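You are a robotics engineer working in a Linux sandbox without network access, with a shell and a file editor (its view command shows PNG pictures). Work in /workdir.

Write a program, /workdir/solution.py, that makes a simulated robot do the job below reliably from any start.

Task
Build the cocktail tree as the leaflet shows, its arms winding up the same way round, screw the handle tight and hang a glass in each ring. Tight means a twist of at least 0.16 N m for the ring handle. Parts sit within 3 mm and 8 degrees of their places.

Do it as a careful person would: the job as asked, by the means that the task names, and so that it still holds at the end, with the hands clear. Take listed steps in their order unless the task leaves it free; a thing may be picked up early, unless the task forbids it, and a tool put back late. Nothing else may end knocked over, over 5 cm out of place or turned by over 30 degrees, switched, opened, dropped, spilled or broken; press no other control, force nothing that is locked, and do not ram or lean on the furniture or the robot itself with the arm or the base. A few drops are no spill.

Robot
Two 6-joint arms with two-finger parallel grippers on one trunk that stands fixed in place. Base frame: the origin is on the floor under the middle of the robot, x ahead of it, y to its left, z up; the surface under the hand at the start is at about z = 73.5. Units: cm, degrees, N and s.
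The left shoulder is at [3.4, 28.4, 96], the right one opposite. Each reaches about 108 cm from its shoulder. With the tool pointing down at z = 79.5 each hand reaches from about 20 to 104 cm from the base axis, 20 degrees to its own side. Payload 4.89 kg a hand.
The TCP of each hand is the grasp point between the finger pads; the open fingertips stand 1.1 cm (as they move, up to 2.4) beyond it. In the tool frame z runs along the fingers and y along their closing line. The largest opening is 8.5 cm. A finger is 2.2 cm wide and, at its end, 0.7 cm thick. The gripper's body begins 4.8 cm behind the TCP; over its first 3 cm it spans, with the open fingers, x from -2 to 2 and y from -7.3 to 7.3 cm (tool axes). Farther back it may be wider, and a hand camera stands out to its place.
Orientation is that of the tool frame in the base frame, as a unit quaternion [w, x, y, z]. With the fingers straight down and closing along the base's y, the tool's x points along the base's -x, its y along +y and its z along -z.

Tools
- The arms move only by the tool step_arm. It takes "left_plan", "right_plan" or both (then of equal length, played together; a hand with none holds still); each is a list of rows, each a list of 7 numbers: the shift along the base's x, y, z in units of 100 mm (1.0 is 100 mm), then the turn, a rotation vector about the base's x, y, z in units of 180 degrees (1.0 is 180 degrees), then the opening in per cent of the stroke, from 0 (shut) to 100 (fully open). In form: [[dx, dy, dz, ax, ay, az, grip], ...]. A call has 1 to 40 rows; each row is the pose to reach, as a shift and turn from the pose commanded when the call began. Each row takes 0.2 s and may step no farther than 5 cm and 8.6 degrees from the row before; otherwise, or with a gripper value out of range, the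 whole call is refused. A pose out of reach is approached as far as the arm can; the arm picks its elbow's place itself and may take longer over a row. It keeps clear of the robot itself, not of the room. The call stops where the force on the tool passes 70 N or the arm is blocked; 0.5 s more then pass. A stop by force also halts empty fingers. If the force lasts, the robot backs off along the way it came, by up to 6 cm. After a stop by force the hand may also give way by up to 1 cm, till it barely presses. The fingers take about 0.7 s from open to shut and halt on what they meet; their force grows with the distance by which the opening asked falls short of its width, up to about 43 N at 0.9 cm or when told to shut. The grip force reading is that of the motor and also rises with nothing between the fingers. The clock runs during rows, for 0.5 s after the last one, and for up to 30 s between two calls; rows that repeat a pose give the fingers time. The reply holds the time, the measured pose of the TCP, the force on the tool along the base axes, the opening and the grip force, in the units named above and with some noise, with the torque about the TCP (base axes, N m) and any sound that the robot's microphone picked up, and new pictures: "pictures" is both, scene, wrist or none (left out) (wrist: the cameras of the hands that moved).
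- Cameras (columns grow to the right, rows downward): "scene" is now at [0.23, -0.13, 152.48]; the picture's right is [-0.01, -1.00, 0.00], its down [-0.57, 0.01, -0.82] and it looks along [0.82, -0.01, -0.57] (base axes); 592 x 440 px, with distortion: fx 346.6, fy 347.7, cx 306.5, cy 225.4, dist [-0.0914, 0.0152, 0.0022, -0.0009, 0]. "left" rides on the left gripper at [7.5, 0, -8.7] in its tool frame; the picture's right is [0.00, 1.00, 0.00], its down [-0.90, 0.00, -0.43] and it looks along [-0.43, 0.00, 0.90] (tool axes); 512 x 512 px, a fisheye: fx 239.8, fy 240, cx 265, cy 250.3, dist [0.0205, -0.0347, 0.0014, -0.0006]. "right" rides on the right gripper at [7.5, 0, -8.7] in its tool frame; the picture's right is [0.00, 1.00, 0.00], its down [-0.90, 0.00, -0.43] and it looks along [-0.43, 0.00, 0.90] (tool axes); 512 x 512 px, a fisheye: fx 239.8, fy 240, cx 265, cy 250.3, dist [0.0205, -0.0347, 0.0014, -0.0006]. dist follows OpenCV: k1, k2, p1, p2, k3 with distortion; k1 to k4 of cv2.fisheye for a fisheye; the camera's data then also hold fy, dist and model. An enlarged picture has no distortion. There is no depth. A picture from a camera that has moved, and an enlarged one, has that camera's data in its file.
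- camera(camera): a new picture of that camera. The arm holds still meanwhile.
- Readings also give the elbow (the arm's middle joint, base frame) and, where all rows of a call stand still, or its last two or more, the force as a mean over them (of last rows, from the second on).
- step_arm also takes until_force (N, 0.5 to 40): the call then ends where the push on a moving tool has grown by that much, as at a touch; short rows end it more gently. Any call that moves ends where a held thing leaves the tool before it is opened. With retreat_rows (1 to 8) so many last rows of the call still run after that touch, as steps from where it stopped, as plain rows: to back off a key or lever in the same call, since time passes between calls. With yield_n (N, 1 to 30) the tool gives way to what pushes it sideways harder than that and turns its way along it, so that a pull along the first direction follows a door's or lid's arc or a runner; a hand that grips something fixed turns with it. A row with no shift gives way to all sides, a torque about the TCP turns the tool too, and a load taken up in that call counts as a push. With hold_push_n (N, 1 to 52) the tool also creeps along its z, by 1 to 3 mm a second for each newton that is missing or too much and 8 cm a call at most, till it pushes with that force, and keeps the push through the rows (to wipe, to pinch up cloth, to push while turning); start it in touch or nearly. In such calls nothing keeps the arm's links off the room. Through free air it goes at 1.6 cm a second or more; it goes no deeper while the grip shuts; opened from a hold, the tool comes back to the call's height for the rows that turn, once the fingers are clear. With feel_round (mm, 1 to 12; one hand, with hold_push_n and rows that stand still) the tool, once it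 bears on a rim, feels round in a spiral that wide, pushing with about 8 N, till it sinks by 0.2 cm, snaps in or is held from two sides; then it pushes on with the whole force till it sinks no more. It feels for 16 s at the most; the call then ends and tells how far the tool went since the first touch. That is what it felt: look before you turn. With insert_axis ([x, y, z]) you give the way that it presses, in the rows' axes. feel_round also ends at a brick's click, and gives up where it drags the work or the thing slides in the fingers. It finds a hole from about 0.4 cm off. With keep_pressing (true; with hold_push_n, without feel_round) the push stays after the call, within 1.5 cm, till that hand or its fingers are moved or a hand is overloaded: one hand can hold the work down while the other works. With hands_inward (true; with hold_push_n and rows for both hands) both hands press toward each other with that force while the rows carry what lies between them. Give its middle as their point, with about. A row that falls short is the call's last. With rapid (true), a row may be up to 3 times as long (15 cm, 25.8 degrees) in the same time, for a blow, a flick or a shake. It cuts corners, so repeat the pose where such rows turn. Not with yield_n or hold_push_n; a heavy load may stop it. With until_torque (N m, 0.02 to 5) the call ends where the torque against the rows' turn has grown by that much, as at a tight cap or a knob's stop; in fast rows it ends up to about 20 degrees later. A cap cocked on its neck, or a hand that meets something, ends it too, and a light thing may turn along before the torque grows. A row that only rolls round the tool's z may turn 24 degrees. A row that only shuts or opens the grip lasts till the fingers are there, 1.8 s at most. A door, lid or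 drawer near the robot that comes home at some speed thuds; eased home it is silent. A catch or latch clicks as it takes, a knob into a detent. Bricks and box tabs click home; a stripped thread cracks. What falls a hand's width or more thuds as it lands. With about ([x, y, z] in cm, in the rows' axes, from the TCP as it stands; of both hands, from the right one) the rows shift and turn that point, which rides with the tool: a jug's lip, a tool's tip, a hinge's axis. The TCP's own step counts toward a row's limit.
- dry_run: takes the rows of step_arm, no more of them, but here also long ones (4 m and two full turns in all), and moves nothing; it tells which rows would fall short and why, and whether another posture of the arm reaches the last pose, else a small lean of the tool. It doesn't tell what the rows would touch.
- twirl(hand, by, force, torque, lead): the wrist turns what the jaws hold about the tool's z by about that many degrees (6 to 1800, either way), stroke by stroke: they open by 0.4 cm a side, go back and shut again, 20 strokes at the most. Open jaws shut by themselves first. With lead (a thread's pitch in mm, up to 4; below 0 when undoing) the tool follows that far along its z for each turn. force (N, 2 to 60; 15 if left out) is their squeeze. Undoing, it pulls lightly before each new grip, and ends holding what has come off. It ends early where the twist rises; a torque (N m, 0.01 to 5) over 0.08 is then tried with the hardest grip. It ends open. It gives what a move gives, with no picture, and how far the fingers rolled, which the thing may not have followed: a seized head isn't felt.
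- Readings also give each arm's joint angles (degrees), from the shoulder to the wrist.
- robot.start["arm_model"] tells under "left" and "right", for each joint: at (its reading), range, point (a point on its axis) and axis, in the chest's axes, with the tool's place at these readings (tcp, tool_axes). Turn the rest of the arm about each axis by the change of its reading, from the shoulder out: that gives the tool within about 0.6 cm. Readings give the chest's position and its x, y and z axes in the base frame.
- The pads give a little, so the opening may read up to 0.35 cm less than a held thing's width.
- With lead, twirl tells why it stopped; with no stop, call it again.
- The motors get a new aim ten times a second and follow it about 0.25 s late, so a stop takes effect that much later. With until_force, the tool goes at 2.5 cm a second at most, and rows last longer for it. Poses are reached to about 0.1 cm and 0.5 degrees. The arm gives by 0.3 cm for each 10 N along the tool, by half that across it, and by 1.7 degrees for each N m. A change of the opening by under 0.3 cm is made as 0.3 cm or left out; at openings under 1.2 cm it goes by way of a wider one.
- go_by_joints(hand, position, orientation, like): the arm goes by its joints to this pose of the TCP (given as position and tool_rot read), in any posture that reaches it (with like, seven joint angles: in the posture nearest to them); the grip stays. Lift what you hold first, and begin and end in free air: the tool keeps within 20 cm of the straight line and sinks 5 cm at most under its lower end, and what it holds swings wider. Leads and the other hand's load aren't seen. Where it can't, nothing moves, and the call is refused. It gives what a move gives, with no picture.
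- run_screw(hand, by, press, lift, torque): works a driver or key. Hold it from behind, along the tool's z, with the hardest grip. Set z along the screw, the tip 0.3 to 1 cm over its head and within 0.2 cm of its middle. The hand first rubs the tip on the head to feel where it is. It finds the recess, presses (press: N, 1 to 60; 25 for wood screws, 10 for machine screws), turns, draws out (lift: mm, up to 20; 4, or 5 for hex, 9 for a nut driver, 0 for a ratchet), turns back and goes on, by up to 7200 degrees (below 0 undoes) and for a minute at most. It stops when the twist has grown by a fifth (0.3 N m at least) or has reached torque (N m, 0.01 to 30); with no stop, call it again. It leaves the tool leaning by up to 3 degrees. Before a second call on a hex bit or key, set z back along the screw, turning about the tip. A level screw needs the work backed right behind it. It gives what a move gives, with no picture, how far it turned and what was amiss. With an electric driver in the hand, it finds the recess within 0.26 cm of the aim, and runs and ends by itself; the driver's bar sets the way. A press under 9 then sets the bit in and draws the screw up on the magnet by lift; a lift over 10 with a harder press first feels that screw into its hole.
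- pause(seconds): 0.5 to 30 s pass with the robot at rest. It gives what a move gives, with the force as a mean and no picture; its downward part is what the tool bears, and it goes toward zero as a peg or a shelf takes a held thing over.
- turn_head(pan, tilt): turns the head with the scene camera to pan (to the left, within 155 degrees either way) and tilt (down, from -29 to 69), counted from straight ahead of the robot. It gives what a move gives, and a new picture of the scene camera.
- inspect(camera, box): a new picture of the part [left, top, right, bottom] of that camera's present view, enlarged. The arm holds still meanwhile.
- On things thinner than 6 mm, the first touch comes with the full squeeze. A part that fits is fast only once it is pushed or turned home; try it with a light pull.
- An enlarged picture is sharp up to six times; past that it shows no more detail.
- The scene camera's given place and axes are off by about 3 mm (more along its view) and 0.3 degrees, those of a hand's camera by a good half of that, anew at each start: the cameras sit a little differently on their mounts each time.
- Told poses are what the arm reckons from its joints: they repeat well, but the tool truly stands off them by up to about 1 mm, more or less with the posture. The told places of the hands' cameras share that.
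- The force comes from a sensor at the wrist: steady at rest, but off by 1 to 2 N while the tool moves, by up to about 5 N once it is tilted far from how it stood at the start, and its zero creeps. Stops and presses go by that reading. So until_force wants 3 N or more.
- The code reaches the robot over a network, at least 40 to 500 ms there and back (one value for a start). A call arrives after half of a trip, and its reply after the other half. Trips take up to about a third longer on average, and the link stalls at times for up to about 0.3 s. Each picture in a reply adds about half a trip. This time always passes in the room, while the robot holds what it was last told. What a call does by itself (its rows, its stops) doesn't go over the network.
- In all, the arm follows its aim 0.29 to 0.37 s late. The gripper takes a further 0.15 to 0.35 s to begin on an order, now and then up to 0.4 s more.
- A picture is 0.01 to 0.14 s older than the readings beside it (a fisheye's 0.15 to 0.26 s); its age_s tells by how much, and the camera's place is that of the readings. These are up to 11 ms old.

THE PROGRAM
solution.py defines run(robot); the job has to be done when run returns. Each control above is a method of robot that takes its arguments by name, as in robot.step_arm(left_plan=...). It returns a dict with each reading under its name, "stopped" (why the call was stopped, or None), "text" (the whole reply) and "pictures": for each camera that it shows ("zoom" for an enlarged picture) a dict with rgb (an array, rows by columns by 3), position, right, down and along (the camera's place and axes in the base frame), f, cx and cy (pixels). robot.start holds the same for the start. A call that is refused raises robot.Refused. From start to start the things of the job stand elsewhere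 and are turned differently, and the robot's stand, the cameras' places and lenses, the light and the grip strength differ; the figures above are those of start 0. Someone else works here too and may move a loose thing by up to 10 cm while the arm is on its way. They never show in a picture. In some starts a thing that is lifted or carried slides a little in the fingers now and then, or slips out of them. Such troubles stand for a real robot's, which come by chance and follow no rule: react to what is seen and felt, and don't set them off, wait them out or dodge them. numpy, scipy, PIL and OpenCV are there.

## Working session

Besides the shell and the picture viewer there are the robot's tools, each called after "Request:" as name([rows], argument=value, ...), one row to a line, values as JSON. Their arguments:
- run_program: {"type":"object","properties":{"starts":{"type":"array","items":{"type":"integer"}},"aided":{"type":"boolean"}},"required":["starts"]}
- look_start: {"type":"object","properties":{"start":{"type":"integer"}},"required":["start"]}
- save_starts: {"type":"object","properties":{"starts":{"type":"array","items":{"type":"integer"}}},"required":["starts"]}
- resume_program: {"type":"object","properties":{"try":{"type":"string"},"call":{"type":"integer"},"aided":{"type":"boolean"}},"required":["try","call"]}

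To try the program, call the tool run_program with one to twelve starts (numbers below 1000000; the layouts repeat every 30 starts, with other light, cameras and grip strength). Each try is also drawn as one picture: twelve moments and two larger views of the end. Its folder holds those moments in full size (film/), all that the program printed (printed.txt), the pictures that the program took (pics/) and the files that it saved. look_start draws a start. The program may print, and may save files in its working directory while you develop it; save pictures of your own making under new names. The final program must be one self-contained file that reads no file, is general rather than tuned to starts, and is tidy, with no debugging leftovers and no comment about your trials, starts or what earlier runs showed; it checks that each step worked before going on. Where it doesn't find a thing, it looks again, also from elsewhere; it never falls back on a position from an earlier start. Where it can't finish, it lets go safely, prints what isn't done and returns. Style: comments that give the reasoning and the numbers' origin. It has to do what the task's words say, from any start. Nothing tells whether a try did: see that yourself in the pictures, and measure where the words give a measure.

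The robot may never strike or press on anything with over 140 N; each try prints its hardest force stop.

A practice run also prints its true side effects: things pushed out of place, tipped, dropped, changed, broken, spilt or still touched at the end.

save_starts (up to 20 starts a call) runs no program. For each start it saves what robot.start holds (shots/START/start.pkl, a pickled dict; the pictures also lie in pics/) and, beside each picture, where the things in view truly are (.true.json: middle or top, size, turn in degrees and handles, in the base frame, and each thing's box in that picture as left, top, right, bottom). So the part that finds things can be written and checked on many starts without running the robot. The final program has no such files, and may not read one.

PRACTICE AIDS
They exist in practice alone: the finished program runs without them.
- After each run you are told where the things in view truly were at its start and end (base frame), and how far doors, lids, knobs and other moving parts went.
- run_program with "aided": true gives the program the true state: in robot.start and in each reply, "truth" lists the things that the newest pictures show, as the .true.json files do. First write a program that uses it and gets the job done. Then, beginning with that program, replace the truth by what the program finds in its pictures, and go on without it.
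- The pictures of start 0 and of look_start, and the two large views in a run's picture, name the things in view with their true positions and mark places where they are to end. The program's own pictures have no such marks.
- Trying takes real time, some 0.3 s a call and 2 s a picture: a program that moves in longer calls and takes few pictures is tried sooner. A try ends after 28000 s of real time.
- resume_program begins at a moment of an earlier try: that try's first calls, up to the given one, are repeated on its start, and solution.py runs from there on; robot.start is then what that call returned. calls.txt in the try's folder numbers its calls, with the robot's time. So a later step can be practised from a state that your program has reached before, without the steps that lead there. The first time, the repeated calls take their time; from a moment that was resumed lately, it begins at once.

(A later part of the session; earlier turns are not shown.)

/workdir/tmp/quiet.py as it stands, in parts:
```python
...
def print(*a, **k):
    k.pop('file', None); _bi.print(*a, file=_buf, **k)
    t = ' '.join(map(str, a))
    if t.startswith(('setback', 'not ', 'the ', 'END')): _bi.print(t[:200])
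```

```bash
cd /workdir && head -5 runs/049_start83/calls.txt; sed -n 270,320p runs/049_start83/calls.txt | cut -c1-220; ls runs/049_start83/pics | tail -12
```

```text
1 3.4 s step_arm
2 6.2 s step_arm
3 7.6 s turn_head
4 7.9 s inspect
5 8.3 s inspect
270 629.6 s step_arm
271 631.1 s step_arm
272 633.1 s step_arm
273 634.5 s step_arm
274 636.0 s step_arm
275 637.5 s step_arm
276 642.9 s step_arm
277 644.4 s step_arm
278 646.4 s step_arm
279 647.8 s step_arm
280 654.7 s step_arm
281 657.0 s step_arm
282 662.4 s step_arm
283 663.8 s step_arm
284 666.1 s step_arm
285 667.5 s step_arm
286 674.4 s step_arm
287 675.7 s step_arm
288 681.1 s step_arm
289 682.6 s step_arm
290 684.7 s step_arm
291 686.1 s step_arm
292 693.0 s step_arm
293 694.9 s step_arm
294 700.3 s step_arm
295 701.7 s step_arm
296 703.0 s step_arm
297 704.5 s step_arm
298 711.3 s step_arm
299 712.6 s step_arm
300 718.1 s step_arm
301 719.5 s step_arm
302 721.4 s step_arm
303 722.9 s step_arm
304 729.7 s step_arm
305 731.6 s step_arm
306 737.0 s step_arm
307 738.5 s step_arm
308 740.8 s step_arm
309 742.2 s step_arm
310 749.1 s step_arm
311 751.4 s step_arm
312 756.8 s step_arm
313 758.3 s step_arm
314 760.2 s step_arm
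315 761.7 s step_arm
316 768.6 s step_arm
317 770.8 s step_arm
318 776.2 s step_arm
319 777.7 s step_arm
320 779.7 s step_arm
463_zoom.json
463_zoom.png
464_zoom.json
464_zoom.png
467_zoom.json
467_zoom.png
472_zoom.json
472_zoom.png
473_zoom.json
473_zoom.png
478_zoom.json
478_zoom.png
```

```bash
cd /workdir && sed -n 860,1290p solution.py
```

```text
    def route(self, goal, room):
        """Corners of a clear way: ways grow from both ends until two meet, then corners are cut."""
        ends = np.array([self.unwound(self.pose), self.unwound(goal)])
        snug = np.maximum(self.clearance(ends, room, self.width, self.load), 0)

        def advance(a, b):
            """The farthest pose on the straight leg from a to b to which all is clear, and if that is b."""
            leg = np.vstack([a, *fill_in([a, b], 2.0)])
            # The way may be as tight as its ends where it leaves them, but widens to 2.5 cm. It
            # also climbs, to pass over whatever someone may have moved since the last look.
            away = np.linalg.norm(leg[1:, None, :3] - ends[:, :3], axis=2)
            wanted = np.clip((snug - 0.3 + 0.12 * away).min(1), 0.0, 2.5)
            floor = np.minimum((ends[:, 2] + 0.8 * (away - leeway)).min(1), room.mat + 20)
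            # A jump of the roll means that the wrist would flip on the way.
            clear = ((self.clearance(leg[1:], room, self.width, self.load) >= wanted) & (leg[1:, 2] > floor)
                     & (np.abs(np.diff(self.posture(leg)[1])) < 30))
            return leg[np.append(~clear, True).argmax()], clear.all()

        def grow(ways, target):
            tips = np.array([way[-1] for way in ways])
            way = ways[np.linalg.norm((tips - target) * POSE_WEIGHTS, axis=1).argmin()]
            tip, arrived = advance(way[-1], target)
            ways.append(way + [tip])
            return arrived

        def straighten(way):
            poses, corners = np.vstack([way[0], *fill_in(way, 5.0)]), [0]
            while corners[-1] < len(poses) - 1:
                here = corners[-1]
                in_line = (k for k in range(len(poses) - 1, here, -1) if advance(poses[here], poses[k])[1])
                corners.append(next(in_line, here + 1))
            return list(poses[corners])

        dice, trees = np.random.default_rng(0), ([[ends[0]]], [[ends[1]]])
        for count in range(1500):
            leeway = 4 + count / 50    # where it cannot climb at once, it may begin to later
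            between = ends[0] + (ends[1] - ends[0]) * np.clip(dice.uniform(-0.5, 1.5), 0, 1)
            aside = dice.uniform([-45, -35, -5, -60, -25, 0], [10, 35, 35, 60, 25, 0]) * dice.random() ** 0.5
            target = between + aside
            target[4] = np.clip(target[4], -55, 50)    # flatter than this, the wrist's joints may line up
            grow(trees[count % 2], target)
            if grow(trees[1 - count % 2], trees[count % 2][-1][-1]):
                return straighten(straighten(trees[1][-1] + trees[0][-1][::-1])[::-1])[1:]
        raise Setback(f'the {self.side} hand finds no clear way')

    def send(self, shifts, turns, **options):
        rows = np.c_[shifts, turns, np.full(len(shifts), 100 * self.opening / STROKE)]
        self.reply = self.robot.step_arm(**{f'{self.side}_plan': rows.tolist()}, **options)

    def play(self, poses, **options):
        """Run through close-set poses. Returns why the robot stopped early, if it did."""
        while len(poses):
            place, rot = self.aim
            turns = Rotation.from_matrix(attitude(poses[:40]) @ rot.T).as_rotvec() / np.pi
            # A rotation vector is unambiguous only below half a turn.
            count = np.append(np.linalg.norm(turns, axis=1) > 0.9, True).argmax()
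            self.send((poses[:count, :3] - place) / 10, turns[:count], **options)
            if self.reply['stopped']:
                self.take_measured_pose()
                return self.reply['stopped']
            # Rows count from the commanded pose, which is never told. Reckon it from the rows, and
            # blend in the measured pose: fully where they differ by more than the arm's 0.1 cm.
            self.pose, poses = poses[count - 1], poses[count:]
            place, rot = self.pose[:3], attitude(self.pose)
            shift, turn = self.place - place, Rotation.from_matrix(self.rot @ rot.T).as_rotvec()
            trust = 1.0 if np.linalg.norm(shift) > 0.12 or np.linalg.norm(turn) > 0.012 else 0.3
            self.aim = place + trust * shift, Rotation.from_rotvec(trust * turn).as_matrix() @ rot
        return None

    def move(self, *corners, pace=STEADY, **options):
        """Go straight from corner to corner, halting at each, as the arm follows 0.35 s late."""
        legs = fill_in([self.pose, *map(self.unwound, corners)], pace)
        halts = [np.vstack([leg, leg[-1], leg[-1]]) for leg in legs[:-1]]
        return self.play(np.vstack(halts + legs[-1:]), **options)

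    def go(self, *corners, pace=STEADY):
        """A move that nothing should stop."""
        stopped = corners and self.move(*corners, pace=pace)
        if stopped:
            raise Setback(f'the {self.side} hand was stopped: {stopped}')

    def travel(self, goal, room):
        """Go round whatever is in the way, and halt long enough for a sharp picture."""
        self.go(*self.route(goal, room), goal, pace=FAST if self.load is None else STEADY)

    def roll(self, angle, step, **options):
        """Turn the upright tool on the spot, by at most 40 rows of `step` degrees."""
        turns = np.linspace(0, UP * angle / 180, 1 + int(np.ceil(abs(angle) / step)))[1:]
        self.send(np.zeros_like(turns), turns, **options)
        self.take_measured_pose()
        return self.reply['stopped']

    def strain(self, rise):
        """Raise the commanded pose, wherever a contact holds the hand. Returns the mean upward force."""
        self.send(np.tile(UP * rise / 10, (3, 1)), np.zeros((3, 3)))
        self.take_measured_pose()
        return self.reading('wrist_force')[2]

    def presses(self, force, free):
        """Whether creeping down by up to 1.2 cm (up, for a negative force) adds this force to the free reading."""
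        # Arm and fingers give 0.04 cm a newton, so a step adds about 4 N.
        return any((self.strain(-0.15 * np.sign(force)) - free) / force > 1 for _ in range(8))

    def set_opening(self, width):
        self.opening = float(np.clip(width, 0, STROKE))
        self.play(np.array([self.pose, self.pose]))

    def pose_for(self, goal, yaw=None):
        """The pose that stands the load upright at the goal's place, and at its yaw if none is given."""
        axis = self.load.rot[:, 2]
        pose = np.array([0, 0, 0, 0, np.degrees(np.arctan2(-axis[0], -axis[2])), 0])
        pose[3] = goal.yaw - bearing(attitude(pose) @ self.load.rot[:, 0]) if yaw is None else yaw
        pose[:3] = goal.place - attitude(pose) @ self.load.place
        return pose

    def hides(self, points, eye):
        """Which points the hand's own camera cannot see for the fingers."""
        low, high = (corners[:-1] for corners in hand_boxes(self.reading('width') + 0.2))
        start, ends = (eye - self.place) @ self.rot, (points - self.place) @ self.rot
        ends[:, 1] = np.abs(ends[:, 1])
        # Where, from the eye (0) to the point (1), a sight line crosses each pair of a box's faces.
        crossings = (np.array([low, high])[:, None] - start) / (ends - start + 1e-9)[:, None]
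        return (crossings.min(0).max(2) < np.minimum(crossings.max(0).min(2), 1)).any(1)

    def look(self, point, radius, others=()):
        local = self.camera_axes @ ((point - self.place) @ self.rot - self.camera_place)
        shot = enlarge(self.robot, self.side, self.lens, local, radius)
        return Picture(shot, self.rot @ self.mount_error, others)

    def measure(self, thing, reach, turn=6.0, rise=0.0, tilt=0.0, others=()):
        """The thing as a close-up shows it, and that picture."""
        detail = Thing(thing.kind.detail, thing.place, thing.rot)
        picture = self.look(detail.middle, detail.kind.size + reach, [self, *others])
        seen = locate(picture, detail, reach, turn, rise, tilt)
        return Thing(thing.kind, seen.place, seen.rot, seen.score), picture


# ---------------------------------------------------------------------------------------------
# The job

TABLE = 73.5          # as told; the mat's top is then measured
WORKSPACE = np.array([[54.0, -62.0], [104.0, 62.0]])    # the part of the table that the hands reach
STACK_TOP = BASE_HEIGHT + sum(kind.height for kind in STACK)

# At this lean the camera looks straight down between the fingers, and the whole hand stays at
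# least 0.5 cm behind the post, so it can lead a part all the way down.
STACK_LEAN = -52.0
# Steeper leans need less room round the part, but allow only so much of the post to stand over it.
STACK_LEANS = (STACK_LEAN, STUD_TOP), (-42.0, 10.0), (-34.0, 10.0), (-20.0, 5.0)
TABLE_LEANS = 0.0, -20.0, -34.0, STACK_LEAN
# With the camera underneath, it sees a glass's foot past the bowl.
GLASS_LEANS = 0.0, 15.0, 30.0, 45.0
YAWS = np.arange(0.0, 360, 6)

JAW_GAP = 2.2         # the jaws open this much wider than the thing they go round
RING_CLEARED = 6.8    # open so wide, the fingers turn freely round the handle's ring of 4.9
HOVER = 2.5           # the fingertips wait this far over a thing while the camera checks on it
LEAST_GAP = 0.5       # between a hand at work and anything else
TOUCH = 4.0           # N; the reading is off by up to 2 while the tool moves
# The tightest fits forgive 0.15 cm, about the cameras' error. After two misses, aim that far aside.
NUDGES = 0.15 * np.array([[0, 0, 0], [0, 0, 0], [1, 0, 0], [-1, 0, 0], [0, 1, 0], [0, -1, 0]])
# N m. The job asks for 0.16; the rest is room for the reading's noise and the thread's friction.
SEATING_TWIST, FINAL_TWIST = 0.2, 0.27
ATTEMPTS = 8          # at each step

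Carry = namedtuple('Carry', 'merit gap hand thing guise goal lean take_yaw give_yaw')


def stack_places():
    """The parts on the post from the bottom up, in the base's frame, the first arm along its x."""
    parts, height = [], BASE_HEIGHT
    for kind in STACK:
        arms_below = sum(part.kind is ARM for part in parts)
        parts.append(Thing(kind, UP * height, spin(72 * arms_below)))
        height += kind.height
    return parts


def beside_post(poses):
    """From poses over the post, those in which the camera sees past the load down onto the post."""
    # At a lean of -38 the camera is plumb over the load; the post has to be on the camera's side.
    shift = 2.9 * heading(poses[..., 3]) * np.sign(poses[..., 4:5] + 38)
    return poses + np.concatenate([shift, 0 * shift], -1)


def work_gaps(hand, thing, lean, room, lift, on_post=False):
    """For each of YAWS, a hand's least gap between gripping a thing and `lift` over that, and its roll."""
    rises = np.linspace(0, lift, 2 + int(lift / 4))[:, None, None] * RISE
    poses = grip_poses(thing, thing.yaw + YAWS, lean) + rises
    if on_post:
        poses = np.vstack([poses, beside_post(poses[-1:])])
    gaps = hand.clearance(np.vstack(poses), room, thing.kind.width + JAW_GAP).reshape(len(poses), -1)
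    # Leave room to correct the yaw and the place by a little.
    spare, rolls, _, _ = hand.posture(poses)
    return np.min([gaps, 2 * spare - 1, (ROLL_LIMIT - 4 - np.abs(rolls)) / 3], axis=(0, 1)), rolls[0]


def within(area, thing):
    plan = thing.skin[:, :2]
    return bool(((plan > area[0]) & (plan < area[1])).all())


def tiles(area, z, spacing):
    """The middles of equal tiles, at most `spacing` (x, y) large, that cover an area."""
    counts = np.ceil((area[1] - area[0]) / spacing).astype(int)
    x, y = (np.linspace(low, high, 2 * count + 1)[1::2] for low, high, count in zip(*area, counts))
    return np.stack(np.meshgrid(x, y, [z]), -1).reshape(-1, 3)


class Job:
    def __init__(self, robot):
        self.robot = robot
        self.hands = Hand(robot, 'left'), Hand(robot, 'right')
        self.screwing_hand = None
        self.mat, self.head_error, self.head_lens = TABLE + 0.5, np.zeros(3), None
        self.kit_area = None               # the part of the table where the kit was laid out
        self.area = None                   # the same, widened round what has strayed: free of clutter
        self.base, self.built = None, []   # built parts are given in the base's frame
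        self.loose, self.pegs = [], []

    # -- What is where ------------------------------------------------------------------------

    @property
    def tree(self):
        return [self.base] + [self.on_tree(part) for part in self.built] if self.base else []

    @property
    def on_mat(self):
        """The mat reaches at least 2 cm beyond the kit, so to 2 cm inside its area."""
        return self.kit_area + [[2], [-2]]

    def on_tree(self, part):
        return part.carried(self.base.place, self.base.rot)

    def room(self, *without, tree=True):
        things = [thing for thing in self.loose + self.pegs if thing not in without]
        return Room(things + (self.tree if tree else []), self.mat, WORKSPACE if self.area is None else self.area)

    def head_look(self, point, radius, others=()):
        lens = self.head_lens
        local = np.array([lens['right'], lens['down'], lens['along']]) @ (point - lens['position'])
        return Picture(enlarge(self.robot, 'scene', lens, local, radius), self.head_error, others)

    def overlook(self, hand):
        """Bring a hand high over its half of the kit, leaning so that the fingers are out of the view."""
        middle = np.r_[self.kit_area.mean(0), self.mat]
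        hand.travel(np.r_[middle + [-10, 22 * hand.outward, 38], 0, 15, 0], self.room())

    def hand_looks(self):
        """Pictures of the whole workspace, each from the hand that is over that side of it."""
        pictures = []
        for hand in self.hands:
            self.overlook(hand)
            pictures += [hand.look(tile, 19) for tile in tiles(WORKSPACE, self.mat + 3, 27)
                         if (hand.place - tile)[1] * hand.outward < 35]
        return pictures

    def close_up(self, hand, thing, others=()):
        """A loose thing as a hand's camera measures it."""
        # What has strayed may rest on the mat's edge, or 0.9 cm lower on the table, where the head
        # camera takes it to be 1.2 cm farther off.
        fallen, strayed = isinstance(thing.kind, Fallen), not within(self.on_mat + [[-1], [1]], thing)
        return hand.measure(thing, 1.2 + 0.8 * strayed, rise=max(0.9 * strayed, 0.6 * fallen),
                            tilt=4.0 * (strayed or fallen), others=others)[0]

    def verify(self, thing):
        """The real thing behind a match, or None. In doubt a hand checks, from high over any clutter."""
        if self.kit_area is None:
            return thing if thing.score > FAIR_MATCH and not isinstance(thing.kind, Fallen) else None
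        if thing.score > SURE_MATCH and within(self.on_mat, thing):
            return thing
        hand = self.hands[int(thing.place[1] < self.kit_area[:, 1].mean())]
        self.overlook(hand)
        seen = self.close_up(hand, thing, self.tree + self.loose)
        return seen if seen.score > SURE_FIT else None

    def missing(self):
        return Counter(KIT + [BASE]) - Counter(thing.kind.standing for thing in self.tree + self.loose)

    def note(self, things):
        """Take note of those things that are still missing."""
        for thing in things:
            if not self.missing()[thing.kind.standing] or crowded(thing, self.loose):
                continue
            if thing.kind is BASE:
                self.base = thing
            else:
                self.loose.append(thing)
            # Things stand free, so the room between them and 4 cm round them holds nothing else.
            # Beside a fallen thing the knuckles need 7; they come from above, past low clutter.
            margin = np.array([4, 7 if isinstance(thing.kind, Fallen) else 4])
            points = np.vstack([thing.skin[:, :2] - margin, thing.skin[:, :2] + margin,
                                *([] if self.area is None else self.area)])
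            self.area = np.array([points.min(0), points.max(0)])

    def survey(self):
        """Find the base, if it is not yet known, and all that is not yet on the tree."""
        def seek(pictures, area):
            for picture in pictures:
                picture.others = self.tree + self.loose
            self.note(take_stock(pictures, self.missing(), area, self.mat, self.verify))

        def seen_again(thing):
            # The head camera is off by up to 0.8 cm at the mat's ends.
            return settle(min(pictures, key=lambda picture: picture.off_centre(thing.middle)), thing, 0.9)

        self.clear_hands()
        # Nothing is moved by more than 10 cm, of which the area's margin already covers 4.
        area = WORKSPACE if self.area is None else np.clip(self.area + [[-6], [6]], *WORKSPACE)
        # A picture is 48 cm wide; they overlap by an arm's length, so each thing is whole in one.
        pictures = [self.head_look(tile, 24, self.tree) for tile in tiles(area, self.mat + 3, [50, 35])]
        last_seen = [(thing, seen_again(thing)) for thing in self.loose]
        self.loose, self.area = [], self.kit_area
        self.note(seen for _, seen in last_seen if seen.score > FAINT_MATCH)
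        seek(pictures, area)
        if self.area is None:
            raise Setback('nothing of the kit is to be seen')
        if self.kit_area is None:
            self.kit_area = self.area
        # What the tree hides is taken to be where it was.
        self.note(thing for thing, seen in last_seen if seen.score > 0.9 * UNSEEN)
        if self.missing():
            seek(self.hand_looks(), WORKSPACE)
        if self.missing():
            print('not seen:', ', '.join(kind.name for kind in self.missing().elements()))
        self.clear_hands()

    def get_bearings(self):
        for hand in self.hands:
            hand.go(hand.pose + RISE * max(0, self.mat + 32 - hand.pose[2]), hand.rest, pace=FAST)
        # From the head, the middle of the hands' reach on the table lies 42 degrees down.
        self.head_lens = self.robot.turn_head(pan=0, tilt=42)['pictures']['scene']
        self.survey()
        if not self.base:
            raise Setback('the base is not to be seen')
        self.kit_area = self.area
        self.pegs = [Thing(PEG, thing.place) for thing in self.loose if thing.kind is HANDLE]

    def calibrate(self, hand):
        """Measure one flat part from all round: the differences tell how the camera is mounted."""
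        flat = [thing for thing in self.loose if thing.kind in (ARM, SPACER, COLLAR)]
        room = self.room()

        def views(thing):
            plane = bearing(thing.place - hand.shoulder)
            poses = np.array([[0, 0, 0, plane + yaw, lean, 0] for yaw, lean in
                              ((0, 10), (0, 35), (90, 0), (-90, 0), (140, STACK_LEAN), (-140, STACK_LEAN))], float)
            # From 18 cm, about as far as the camera is from things at work.
            poses[:, :3] = thing.middle - attitude(poses) @ (hand.camera_place + 18 * hand.camera_axes[2])
            return poses[hand.clearance(poses, room, hand.opening) > 2]

        thing = max(flat, default=None,
                    key=lambda thing: len(views(thing)) - 0.05 * level_distance(thing.place, hand.shoulder))
        if not thing or len(views(thing)) < 3:
            raise Setback(f'the {hand.side} camera cannot get round any flat part')
        rows, places, seen = [], [], thing
        for pose in sorted(map(hand.unwound, views(thing)), key=lambda pose: abs(pose[3] - 1)):
            hand.travel(pose, room)
            seen, picture = hand.measure(seen, 1.0 if rows else 2.5, rise=0.6 if rows else 1.0)
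            if seen.score < FAIR_FIT:
                raise Setback(f'the {thing.kind.name} is not where it was')
            # Distance comes from apparent size alone, so it counts less than direction.
            sight = unit(seen.middle - picture.eye)
            weight = np.eye(3) - 0.6 * np.outer(sight, sight)
            rows.append(weight @ np.c_[np.eye(3), -hand.rot])
            places.append(weight @ seen.middle)
        solution = np.linalg.lstsq(np.vstack(rows), np.concatenate(places))[0]
        if np.abs(np.vstack(rows) @ solution - np.concatenate(places)).max() > 0.25:
            raise Setback(f'the {hand.side} camera\'s views disagree')
        hand.mount_error = hand.mount_error + solution[3:]
        # The same part tells the mat's height and by how much the head camera is off.
        shift = solution[:3] - thing.middle
        self.mat, self.head_error = self.mat + shift[2], self.head_error + shift
        for other in (self.base, *self.loose, *self.pegs):
            other.place += shift
        self.rest(hand)

    def find_tree(self, reach):
        """Fit the whole tree to a head picture, when it may have been shifted or turned."""
        parts = [part for part in self.built if part.kind in STACK]
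        solids = BASE.solids + [Fitted(solid, part) for part in parts for solid in part.kind.solids]
        kind = Kind('tree', solids, period=360 * any(part.kind is ARM for part in parts))
        tree = Thing(kind, self.base.place, self.base.rot)
        picture = self.head_look(tree.middle, kind.size + reach, self.loose)
        tree = search(picture, tree, reach, 0.5, np.arange(-36, 37, 4) if kind.period else (0,))
        tree = refine([picture], tree, 0.4)
        if tree.score < 0.3:
            raise Setback('the tree is not to be seen')
        # Within the head camera's error, the last close look is the better measure.
        moved, turned = level_distance(tree.place, self.base.place) > 0.6, abs(wrap(tree.yaw - self.base.yaw)) > 2
        self.base = Thing(BASE, (tree if moved else self.base).place, (tree if turned else self.base).rot)

    def find_post(self, hand, reach=0.7, turn=8.0):
        """Measure the post's end with a hand's camera, and so the base's place and turn."""
        end, top = POST_END, self.built[-1] if self.built else None
        if top and top.place[2] + top.kind.height > POST_TOP:
            # The top part covers the post's taper, and shows its place just as well.
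            end = Kind('post', [STUD, Fitted(top.kind.solids[0], top)], period=72 * (top.kind is ARM))
        seen, _ = hand.measure(Thing(end, self.base.place, self.base.rot), reach, turn,
                               others=[hand.held] if hand.load else [])
        if seen.score < 0.35:
            raise Setback('the post is not where it was')
        self.base = Thing(BASE, seen.place, seen.rot)

    def check_load(self, hand):
        """Measure where the load sits in the fingers now."""
        expected = hand.held
        seen, picture = hand.measure(expected, 1.1, rise=0.6, tilt=3)
        if seen.score < 0.3:
            raise Setback(f'the {seen.kind.name} is not where it should be in the fingers')
        # It was upright when taken, and a tilt under 1.5 degrees is within the picture's error.
        if seen.rot[:, 2] @ expected.rot[:, 2] > np.cos(np.radians(1.5)):
            rot = spin(seen.yaw - expected.yaw) @ expected.rot
            steady = Thing(seen.kind.detail, seen.middle - rot @ seen.kind.middle, rot)
            steady = refine([picture], steady, 0.1, rise=0.3)
            seen = Thing(seen.kind, steady.place, steady.rot)
        if seen.kind is GLASS:
            # The foot is what has to pass the ring, and it hangs 10 cm from the fingers.
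            seen.place = refine([picture], Thing(FOOT, seen.place, seen.rot), 0.1).place
        hand.load = seen.seen_from(hand.place, hand.rot)

    # -- Taking and giving --------------------------------------------------------------------

    def rest(self, hand):
        hand.travel(hand.rest, self.room())

    def holds(self, thing, leans, hands=None):
        """The hands, leans and guises in which a thing can be taken, each with its gaps and rolls."""
        kind = thing.kind
        room = self.room(thing, tree=kind is not BASE)
```

```bash
cd /workdir && sed -n 1290,1748p solution.py
```

```text
        room = self.room(thing, tree=kind is not BASE)
        for hand, lean, guise in itertools.product(hands or self.hands, leans, kind.guises):
            gaps, rolls = work_gaps(hand, guise.carried(thing.place, thing.rot), lean, room, kind.bite + HOVER)
            if kind is HANDLE or isinstance(kind, Fallen):
                gaps[YAWS % 180 != 0] = -9    # with its ring or its length between the fingers
            if kind is BASE:
                gaps[YAWS % 36 != 18] = -9    # with one pad on a side of the post
            if gaps.max() >= LEAST_GAP:
                yield hand, lean, guise, gaps, rolls

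    def plan(self, things, goal, lift, leans, hands=None, on_post=False):
        """A roomy way to take one of the things and lower it by `lift` onto the goal, if there is one.

        The leans are trusted to keep a hand clear of the tree while it works on the post. To right
        a fallen thing, the hand swings from its lean to the opposite one.
        """
        def carries(thing):
            righting, room = thing.kind is not goal.kind, self.room(thing, tree=not on_post)
            for hand, lean, guise, take, take_roll in self.holds(thing, leans, hands):
                give, give_roll = work_gaps(hand, goal, -lean if righting else lean, room, lift, on_post)
                both = np.minimum(np.minimum(take[:, None], give), 3.0)
                if righting:
                    both[YAWS != 180 * (lean > 0)] = -9    # from the side of its top
                if thing.kind is BASE or goal.kind.period == 360:
                    both[YAWS[:, None] != YAWS] = -9       # these must arrive at the goal's yaw
                # Of equally roomy ways, the plainest: little slant, little turning, the nearer hand.
                merit = (both - 9 * (both < LEAST_GAP) - 0.01 * abs(lean) - 0.08 * guise.tilt
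                         - 0.002 * np.abs(take_roll[:, None] - give_roll)
                         - 0.01 * level_distance(thing.place, hand.shoulder))
                i, j = np.unravel_index(merit.argmax(), merit.shape)
                if both[i, j] >= LEAST_GAP:
                    yield Carry(merit[i, j], both[i, j], hand, thing, guise, goal, lean,
                                thing.yaw + guise.yaw + YAWS[i], goal.yaw + YAWS[j])

        best = [max(carries(thing), key=lambda carry: carry.merit, default=None) for thing in things]
        # Given room enough, the farthest thing goes first: the growing tree will be in its way.
        return max(filter(None, best), default=None,
                   key=lambda carry: min(carry.gap, 1.4) + 0.005 * level_distance(carry.thing.place, 0))

    def confirm(self, hand, thing):
        """The thing under the hand, measured closely. If it is not as thought, note what is there."""
        kind, seen = thing.kind, self.close_up(hand, thing)
        agrees = seen.score > FAIR_FIT
        if agrees and kind is ARM:
            # Its hole looks the same after a fifth of a turn; a wider picture shows which way it points.
            pointing = search(hand.look(seen.place, ARM_LENGTH + 3, [hand]), seen, 0.1, 0.2, np.arange(0, 360, 72))
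            agrees, seen = abs(wrap(pointing.yaw - seen.yaw)) < 1, Thing(ARM, seen.place, pointing.rot, seen.score)
        if agrees:
            return seen
        if kind.standing.hold:
            seen = find_upset(hand.look(thing.middle, kind.size + 3, [hand]), thing, self.mat)
        self.loose.remove(thing)
        if seen.score > FAIR_FIT:
            self.loose.append(seen)
        raise Setback(f'the {kind.name} is not as it was')

    def take(self, carry):
        """Take a loose thing and lift it clear."""
        hand, thing, kind = carry.hand, carry.thing, carry.thing.kind
        hover = (kind.bite + HOVER) * RISE
        hand.opening = kind.width + JAW_GAP
        pose = grip_poses(carry.guise.carried(thing.place, thing.rot), carry.take_yaw, carry.lean)
        hand.travel(pose + hover, self.room())
        seen = self.confirm(hand, thing)
        same = carry.guise.carried(seen.place, seen.rot)
        pose = grip_poses(same, carry.take_yaw + wrap(seen.yaw - thing.yaw), carry.lean)
        self.grip(hand, same, pose)
        self.loose.remove(thing)
        hand.source = seen, pose[3]
        hand.go(pose + hover, pace=SLOW)
        if not hand.grips:
            raise Setback(f'the {kind.name} did not come along')

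    def grip(self, hand, thing, pose):
        kind = thing.kind
        if hand.move(pose + (kind.bite + 0.5) * RISE, pose, pace=SLOW, until_force=TOUCH):
            # A touch at the very end is the mat; any higher, a finger has met something.
            short = hand.place[2] - pose[2]
            hand.go(hand.pose + RISE * (0.25 if short < 0.25 else kind.bite + HOVER))
            if short >= 0.25:
                raise Setback(f'a finger met something beside the {kind.name}')
        # Glass gets about 30 N rather than the full 43.
        hand.set_opening(kind.width - 0.9 if kind.standing is GLASS else 0)
        hand.load = thing.seen_from(hand.place, hand.rot)
        hand.load.place[1] = 0    # the jaws centre it
        if not hand.grips:
            self.release(hand)
            raise Setback(f'the fingers missed the {kind.name}')

    def release(self, hand):
        """Open and draw back along the fingers, till their tips are clear."""
        kind, hand.load = hand.load.kind, None
        hand.set_opening(kind.width + JAW_GAP)
        hand.go(hand.pose + 0.5 * RISE + np.r_[-(kind.bite + 4) * hand.rot[:, 2], 0, 0, 0])

    def lower(self, hand, goal, yaw=None, force=TOUCH):
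        """Lower the load until it rests on something; returns how far over the goal that is."""
        height = np.inf
        while True:
            hand.move(hand.pose_for(goal, yaw) - 0.5 * RISE, pace=SLOW, until_force=force)
            before, height = height, hand.held.place[2] - goal.place[2]
            # A brush on the way also stops the hand, but only once.
            if height < 0.3 or before - height < 0.15 or not hand.grips:
                return height

    def seats(self, hand, goal, yaw, force, slack):
        """Whether the load goes down to within `slack` of the goal. If not, it is lifted again."""
        over, start = hand.pose, hand.held.place[2]
        height = self.lower(hand, goal, yaw, force)
        if not hand.grips:
            # What slips out once it is well in drops home by itself.
            if start - hand.held.place[2] > 2:
                return True
            raise Setback(f'the {goal.kind.name} is lost on the way down')
        if abs(height) > slack:
            hand.go(over)
        return abs(height) <= slack

    def put_down(self, hand, spot, yaw):
        """Set the load on the mat."""
        hand.travel(hand.pose_for(spot, yaw) + (spot.kind.bite + HOVER) * RISE, self.room())
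        self.lower(hand, spot, yaw)
        self.loose.append(Thing(spot.kind, spot.place, spin(hand.held.yaw)))
        self.release(hand)

    def free_spots(self, kind, thing):
        """Roomy spots on the mat for a kind; first those nearest to the thing."""
        room, places = self.room(thing), tiles(self.on_mat, self.mat, 4)
        for place in places[level_distance(places, thing.place).argsort()]:
            for turn in np.arange(0, kind.period or 1, 60):
                spot = Thing(kind, place, spin(turn))
                if within(self.on_mat, spot) and room.nearest.query(spot.skin)[0].min() > 3.5:
                    yield spot

    def relay(self, thing, suits):
        """Move a thing to a free spot that `suits` accepts. Tells whether there is one."""
        kind = thing.kind
        lift, leans = kind.bite + HOVER, GLASS_LEANS if kind is GLASS else TABLE_LEANS
        if not any(self.holds(thing, leans)):
            return False
        for spot in self.free_spots(kind, thing):
            carry = suits(spot) and self.plan([thing], spot, lift, leans)
            if carry:
                self.take(carry)
                carry.hand.source = spot, None if kind.period == 360 else carry.give_yaw
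                self.put_down(carry.hand, *carry.hand.source)
                return True
        return False

    def stand_up(self, fallen):
        """Right a fallen thing, or else lay it where that can be done. Tells whether there is a way."""
        inside = fallen.kind.inside

        def righting(thing, least_gap=1.0):
            carries = (self.plan([thing], spot, spot.kind.bite + HOVER, (-inside.tilt / 2, inside.tilt / 2))
                       for spot in itertools.islice(self.free_spots(inside.kind, thing), 4))
            return next((carry for carry in carries if carry and carry.gap >= least_gap), None)

        carry = righting(fallen, LEAST_GAP)
        if not carry:
            return self.relay(fallen, righting)
        self.take(carry)
        hand = carry.hand
        hand.load, hand.source = inside.carried(hand.load.place, hand.load.rot), (carry.goal, carry.give_yaw)
        self.put_down(hand, *hand.source)
        self.loose[-1].kind = fallen.kind.standing
        return True

    def make_room(self, thing):
        """Move a neighbour away from a thing, and clear of the tree's arms. Tells whether one can be."""
        nearest = Room([thing], self.mat, self.area).nearest

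        def distance(other):
            return nearest.query(other.skin)[0].min()

        def hinders(other, margin=0.0):
            # The fingers need 4.5 cm beside what they take, and the hand widens upward by 45 degrees.
            return distance(other) < 4.5 + other.kind.height + margin

        def suits(spot):
            from_post = level_distance(spot.place, self.base.place)
            return not hinders(spot, 2) and from_post > ARM_LENGTH + spot.kind.radius + 4

        near = [other for other in self.loose if other is not thing and hinders(other)]
        return any(self.relay(other, suits) for other in sorted(near, key=distance))

    def fetch(self, goal, lift, leans, hands=None, on_post=False):
        """Find a thing of the goal's kind and take it in a grip that can lower it onto the goal."""
        def suits(spot):
            carry = self.plan([spot], goal, lift, leans, hands, on_post)
            return carry and carry.gap > 1

        for _ in range(12):
            self.survey()
            things = [thing for thing in self.loose if thing.kind.standing is goal.kind]
            upright = [thing for thing in things if thing.kind is goal.kind]
            carry = self.plan(upright, goal, lift, leans, hands, on_post)
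            if carry:
                self.take(carry)
                return carry
            # What has fallen or been pushed into a corner comes last, when there is most room.
            if not (any(self.relay(thing, suits) if thing in upright else self.stand_up(thing) for thing in things)
                    or any(map(self.make_room, things))):
                break
        # They may have been mistaken, so the next survey is to seek them afresh.
        self.loose = [thing for thing in self.loose if thing not in things]
        raise Setback(f'there is no {goal.kind.name} that a hand can bring to its place')

    # -- The steps ----------------------------------------------------------------------------

    def draw_base_near(self):
        """Screwing needs the hand upright over the post; bring the base just within that reach."""
        hand = self.screwing_hand = min(self.hands, key=lambda hand: level_distance(self.base.place, hand.shoulder))
        homeward = unit((hand.shoulder - self.base.place) * [1, 1, 0])
        shifts = np.arange(0, 15, 0.1)[:, None] * homeward
        top = grip_poses(Thing(HANDLE, self.base.place + UP * (STUD_TOP + 0.8)), 0, 0)
        # With 2.3 cm of reach to spare there, the hands also get to the far rings.
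        shift = shifts[np.argmax(hand.posture(top + np.c_[shifts, 0 * shifts])[0] > 2.3)]

        def carry_to(goal):
            carry = self.plan([self.base], goal, 1, [STACK_LEAN], [hand], on_post=True)
            if not carry:
                raise Setback('the hand cannot get at the post')
            return carry

        carry = carry_to(self.base.shifted(shift))
        hand.opening = BASE.width + JAW_GAP
        # From here the camera looks straight down on the post.
        view = grip_poses(self.base, carry.take_yaw, STACK_LEAN) + (BASE.bite + HOVER) * RISE
        view[:3] -= 2.5 * heading(carry.take_yaw)
        hand.travel(view, self.room())
        self.find_post(hand, reach=1.5, turn=36)
        # The first arm takes the post's side that is nearest to the robot. Turned square to the robot
        # (by 25 degrees at most), it leaves the two far rings well to the left and right of the post.
        askew = wrap(self.base.yaw - 180, 72)
        self.base.rot = spin(180 + askew)
        goal = Thing(BASE, self.base.place + shift, spin(180 + askew - np.clip(askew, -25, 25)))
        pose = grip_poses(self.base, carry_to(goal).take_yaw, STACK_LEAN)
        hand.travel(pose + (BASE.bite + HOVER) * RISE, self.room())
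        self.grip(hand, self.base, pose)
        try:
            # The arm gives 0.3 cm under the base's kilogram.
            hand.go(pose + RISE, hand.pose_for(goal) + RISE, pace=SLOW)
            self.lower(hand, goal, force=7)
        finally:
            self.base = Thing(BASE, [*hand.held.place[:2], self.mat], goal.rot)
            self.release(hand)

    def bring_over_post(self, hand, part, yaw, nudge):
        """Line the load up just over the stud, by one look at both. Returns its place on the tree."""
        lift = (STUD_TOP + 0.7 - part.place[2]) * RISE
        hand.travel(beside_post(hand.pose_for(self.on_tree(part), yaw) + lift), self.room())
        self.check_load(hand)
        self.find_post(hand)
        goal = self.on_tree(part).shifted(spin(hand.pose[3]) @ nudge)
        hand.go(hand.pose_for(goal, yaw) + lift, pace=SLOW)
        return goal

    def thread(self, part):
        """Put the next part on the post and lead it down to its seat."""
        kind = part.kind
        leans = [lean for lean, most in STACK_LEANS if STUD_TOP - part.place[2] - kind.height < most]
        carry = self.fetch(self.on_tree(part), STUD_TOP + 0.7 - part.place[2], leans, on_post=True)
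        hand, yaw = carry.hand, None if kind is ARM else carry.give_yaw
        for nudge in NUDGES:
            if self.seats(hand, self.bring_over_post(hand, part, yaw, nudge), yaw, force=7, slack=0.3):
                break
        else:
            raise Setback(f'the {kind.name} does not go down the post')
        self.built.append(part)
        self.release(hand)

    def start_handle(self):
        """Stand the handle on the stud and turn it till the thread holds it."""
        part = Thing(HANDLE, UP * STACK_TOP)
        hand = self.fetch(self.on_tree(part), STUD_TOP + 0.7 - STACK_TOP, [0], [self.screwing_hand], True).hand
        # Wound back so far, the wrist has room for three quarters of a turn.
        yaw = hand.posture(grip_poses(self.on_tree(part), 0, 0))[2] + 160
        for nudge in NUDGES:
            goal = self.bring_over_post(hand, part, yaw, nudge)
            over, free = hand.pose, hand.strain(0)
            # The thread begins about 0.7 cm over the seat, too near to the stud's tip to tell by height.
            if self.seats(hand, goal.shifted(0.7 * UP), yaw, force=5, slack=0.4):
                for _ in range(2):
                    hand.presses(3, free)    # the hand gives way after a touch, and the thread needs a push
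                    hand.roll(-135, 5, about=(hand.held.place - hand.place).tolist())
                # A free handle rises with the hand; one that the thread holds takes a pull, which has
                # to stay well under the tree's weight.
                if hand.presses(-4.5, free):
                    break
                hand.go(hand.pose + RISE, over)
        else:
            raise Setback('the handle does not catch the thread')
        hand.strain(-0.2)
        hand.load = None
        hand.set_opening(RING_CLEARED)

    def handle_grip(self):
        """The pose that takes the handle on the stud, with the wrist wound back for a stroke.

        Its height is that for the seated handle; the pads hold the hub 0.8 cm higher up just as well.
        """
        handle = self.on_tree(self.built[-1])
        pose = grip_poses(handle, handle.yaw, 0)
        # The ring looks the same after half a turn, so the wrist's roll can always be -20 to 160.
        middle = self.screwing_hand.posture(pose)[2] + 70
        pose[3] = middle + wrap(pose[3] - middle, 180)
        return pose

    def find_handle(self):
        """Check that the handle is on the stud and measure its turn, with the open fingers round it."""
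        hand = self.screwing_hand
        if self.built[-1].kind is not HANDLE:
            self.built.append(Thing(HANDLE, UP * STACK_TOP))
        if level_distance(hand.place, self.base.place) > 1:
            hand.opening = RING_CLEARED
            hand.travel(self.handle_grip() + 0.5 * RISE, self.room())
        seen, _ = hand.measure(self.on_tree(self.built.pop()).shifted(0.5 * UP), 1.0, turn=90, rise=0.7)
        if seen.score < FAIR_FIT:
            raise Setback('the handle is not on the stud')
        # Within the arm's own error, the look at the post is the better measure of the tree's place.
        if level_distance(seen.place, self.base.place) > 0.3:
            self.base.place[:2] = seen.place[:2]
        self.built.append(Thing(HANDLE, UP * STACK_TOP, spin(seen.yaw - self.base.yaw)))

    def turn_handle(self, angle, step, torque):
        """One grip and clockwise turn of the handle. Tells whether the twist grew to `torque`."""
        hand = self.screwing_hand
        hand.take_measured_pose()
        hand.go(self.handle_grip())
        hand.set_opening(0)
        if abs(hand.reading('width') - HANDLE.width) > 0.4:
            hand.set_opening(RING_CLEARED)
            raise Setback('the fingers missed the handle')
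        hand.strain(-0.1)    # to follow the thread, or to find it again
        stopped = hand.roll(-min(angle, ROLL_LIMIT + hand.posture(hand.pose)[1]), step, until_torque=torque)
        self.built[-1].rot = spin(hand.pose[3] - self.base.yaw)
        hand.set_opening(RING_CLEARED)
        return bool(stopped) and 'torque' in stopped

    def steady_base(self, hand):
        """Press the shut fingers on the marble, so that the tree cannot turn with the handle."""
        marble, room = Kind('marble', BASE.solids[:1]), self.room()
        # From under the rings, 5 cm from the post: well inside the base's foot, so it cannot tip.
        poses = np.array([grip_poses(Thing(marble, self.base.place + 5 * heading(yaw)), yaw, lean)
                          for yaw in YAWS for lean in (-42, STACK_LEAN)])
        merit = (np.minimum(hand.clearance(poses + 2 * RISE, room, 0), 1.5)
                 - 0.005 * np.abs(wrap(poses[:, 3] - bearing(hand.shoulder - self.base.place))))
        pose = poses[merit.argmax()]
        hand.set_opening(0)
        hand.travel(pose + 2 * RISE, room)
        free = hand.strain(0)
        hand.move(pose - 0.5 * RISE, pace=SLOW, until_force=TOUCH)
        # With the tree's own weight, 8 N more give the mat enough friction for the final twist.
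        if not hand.presses(8, free):
            raise Setback('the fingers do not bear on the base')

    def screw_handle(self):
        # A handle that is nowhere on the table may have been left on the stud.
        if any(thing.kind.standing is HANDLE for thing in self.loose):
            self.start_handle()
        self.find_handle()
        helper, = set(self.hands) - {self.screwing_hand}
        try:
            self.steady_base(helper)
            # It has 0.85 cm to go, at 0.08 cm a half turn. A slow stroke confirms that it has seated.
            if not any(self.turn_handle(180, 6, SEATING_TWIST) and self.turn_handle(60, 2, FINAL_TWIST)
                       for _ in range(16)):
                raise Setback('the handle does not come tight')
        finally:
            helper.go(helper.pose + 2.5 * RISE)
        self.screwing_hand.take_measured_pose()
        self.clear_hands()
        self.find_tree(reach=2)

    def hang_glass(self, arm):
        """Pass a glass's foot through the arm's ring and lower it till its bowl rests there."""
        ring = self.on_tree(Thing(RING, arm.world(ARM_RING.centre)))
        drop, lift = UP * (RING_HEIGHT - GLASS_DROP), GLASS_DROP + 1.5
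        carry = self.fetch(Thing(GLASS, ring.place + drop), lift, GLASS_LEANS)
        hand, yaw = carry.hand, carry.give_yaw
        for nudge in NUDGES:
            hand.travel(hand.pose_for(Thing(GLASS, ring.place + drop), yaw) + lift * RISE, self.room())
            self.check_load(hand)
            ring, _ = hand.measure(ring, 1.2, rise=0.2)
            if ring.score < 0.4:
                raise Setback('the ring is not where it was')
            goal = Thing(GLASS, ring.place + drop + spin(yaw) @ nudge)
            hand.go(hand.pose_for(goal, yaw) + lift * RISE, pace=SLOW)
            if self.seats(hand, goal, yaw, TOUCH, slack=0.6):
                break
        else:
            raise Setback('the glass does not go into its ring')
        self.built.append(goal.seen_from(self.base.place, self.base.rot))
        self.release(hand)
        if hand.measure(goal, 0.7, rise=0.3, tilt=5)[0].score < 0.25:
            self.built.pop()
            raise Setback('the glass does not hang in its ring')

    # -- The whole ----------------------------------------------------------------------------

    def clear_hands(self):
        """Put back what a hand still holds, and bring both to rest."""
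        for hand in self.hands:
            if hand.load:
                hand.set_opening(hand.opening)    # time for emptied fingers to shut
            if hand.load and not hand.grips:
                print(f'the {hand.load.kind.name} has slipped out of the fingers')
                self.loose.append(hand.source[0])    # the best guess until the next look
                self.release(hand)
            if hand.load:
                self.put_down(hand, *hand.source)
            if np.abs(hand.pose - hand.rest).max() > 1:
                self.rest(hand)

    def attempt(self, step, *arguments):
        """Whether a step gets done. After a setback the hands are cleared and it is begun anew."""
        for count in range(ATTEMPTS):
            try:
                if count and self.base:
                    self.clear_hands()
                    self.find_tree(reach=10)
                    self.survey()
                step(*arguments)
                return True
            except (Setback, self.robot.Refused) as setback:
                print(f'setback: {setback}')
        return False

    def let_go(self):
        """Stand what is still held on whatever is under it, and draw back."""
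        for hand in self.hands:
            if hand.load:
                hand.move(hand.pose - RISE * (hand.held.place[2] - TABLE), pace=SLOW, until_force=TOUCH)
                self.release(hand)
        self.clear_hands()

    def build(self):
        parts = stack_places()
        steps = [('find the kit', self.get_bearings)]
        steps += [(f'check the {hand.side} camera', self.calibrate, hand) for hand in self.hands]
        steps += [('bring the base within reach', self.draw_base_near)]
        steps += [(f'put on a {part.kind.name}', self.thread, part) for part in parts]
        steps += [('screw the handle tight', self.screw_handle)]
        # From the lowest ring up, so that no glass stands over the ring being filled.
        steps += [('hang a glass', self.hang_glass, part) for part in parts if part.kind is ARM]
        while steps and self.attempt(*steps[0][1:]):
            steps.pop(0)
        undone = [step[0] for step in steps]
        if not (self.attempt(self.clear_hands) or self.attempt(self.let_go)):
            undone.append('clear the hands')
        if undone:
            print('not done:', '; '.join(undone))
        else:
            print('the tree is built, its handle is tight and all five glasses hang')


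def run(robot):
    Job(robot).build()
```

```bash
cd /workdir && cmp solution.py runs/049_start83/solution.py && cmp solution.py tmp/final_049.py && echo same && python - <<'E'
import glob
from PIL import Image, ImageDraw
ims=[]
for s in range(83,93):
    f=sorted(glob.glob(f'runs/049_start{s}/film/*.png'))[-1]
    im=Image.open(f).convert('RGB'); print(s,f,im.size)
    ims.append((s,im))
W,H=320,400
out=Image.new('RGB',(W*5,H*2))
for i,(s,im) in enumerate(ims):
    w,h=im.size
    c=im.crop((int(w*0.35),int(h*0.27),int(w*0.59),int(h*0.27)+int(w*0.24*H/W))).resize((W,H),Image.LANCZOS)
    ImageDraw.Draw(c).text((4,4),str(s),fill=(255,255,0))
    out.paste(c,((i%5)*W,(i//5)*H))
out.save('tmp/ends_049.png')
E
```

```text
same
83 runs/049_start83/film/11_1035s.png (640, 400)
84 runs/049_start84/film/11_1030s.png (640, 400)
85 runs/049_start85/film/11_1112s.png (640, 400)
86 runs/049_start86/film/11_1023s.png (640, 400)
87 runs/049_start87/film/11_1155s.png (640, 400)
88 runs/049_start88/film/11_1047s.png (640, 400)
89 runs/049_start89/film/11_1203s.png (640, 400)
90 runs/049_start90/film/11_1000s.png (640, 400)
91 runs/049_start91/film/11_1100s.png (640, 400)
92 runs/049_start92/film/11_1033s.png (640, 400)
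```

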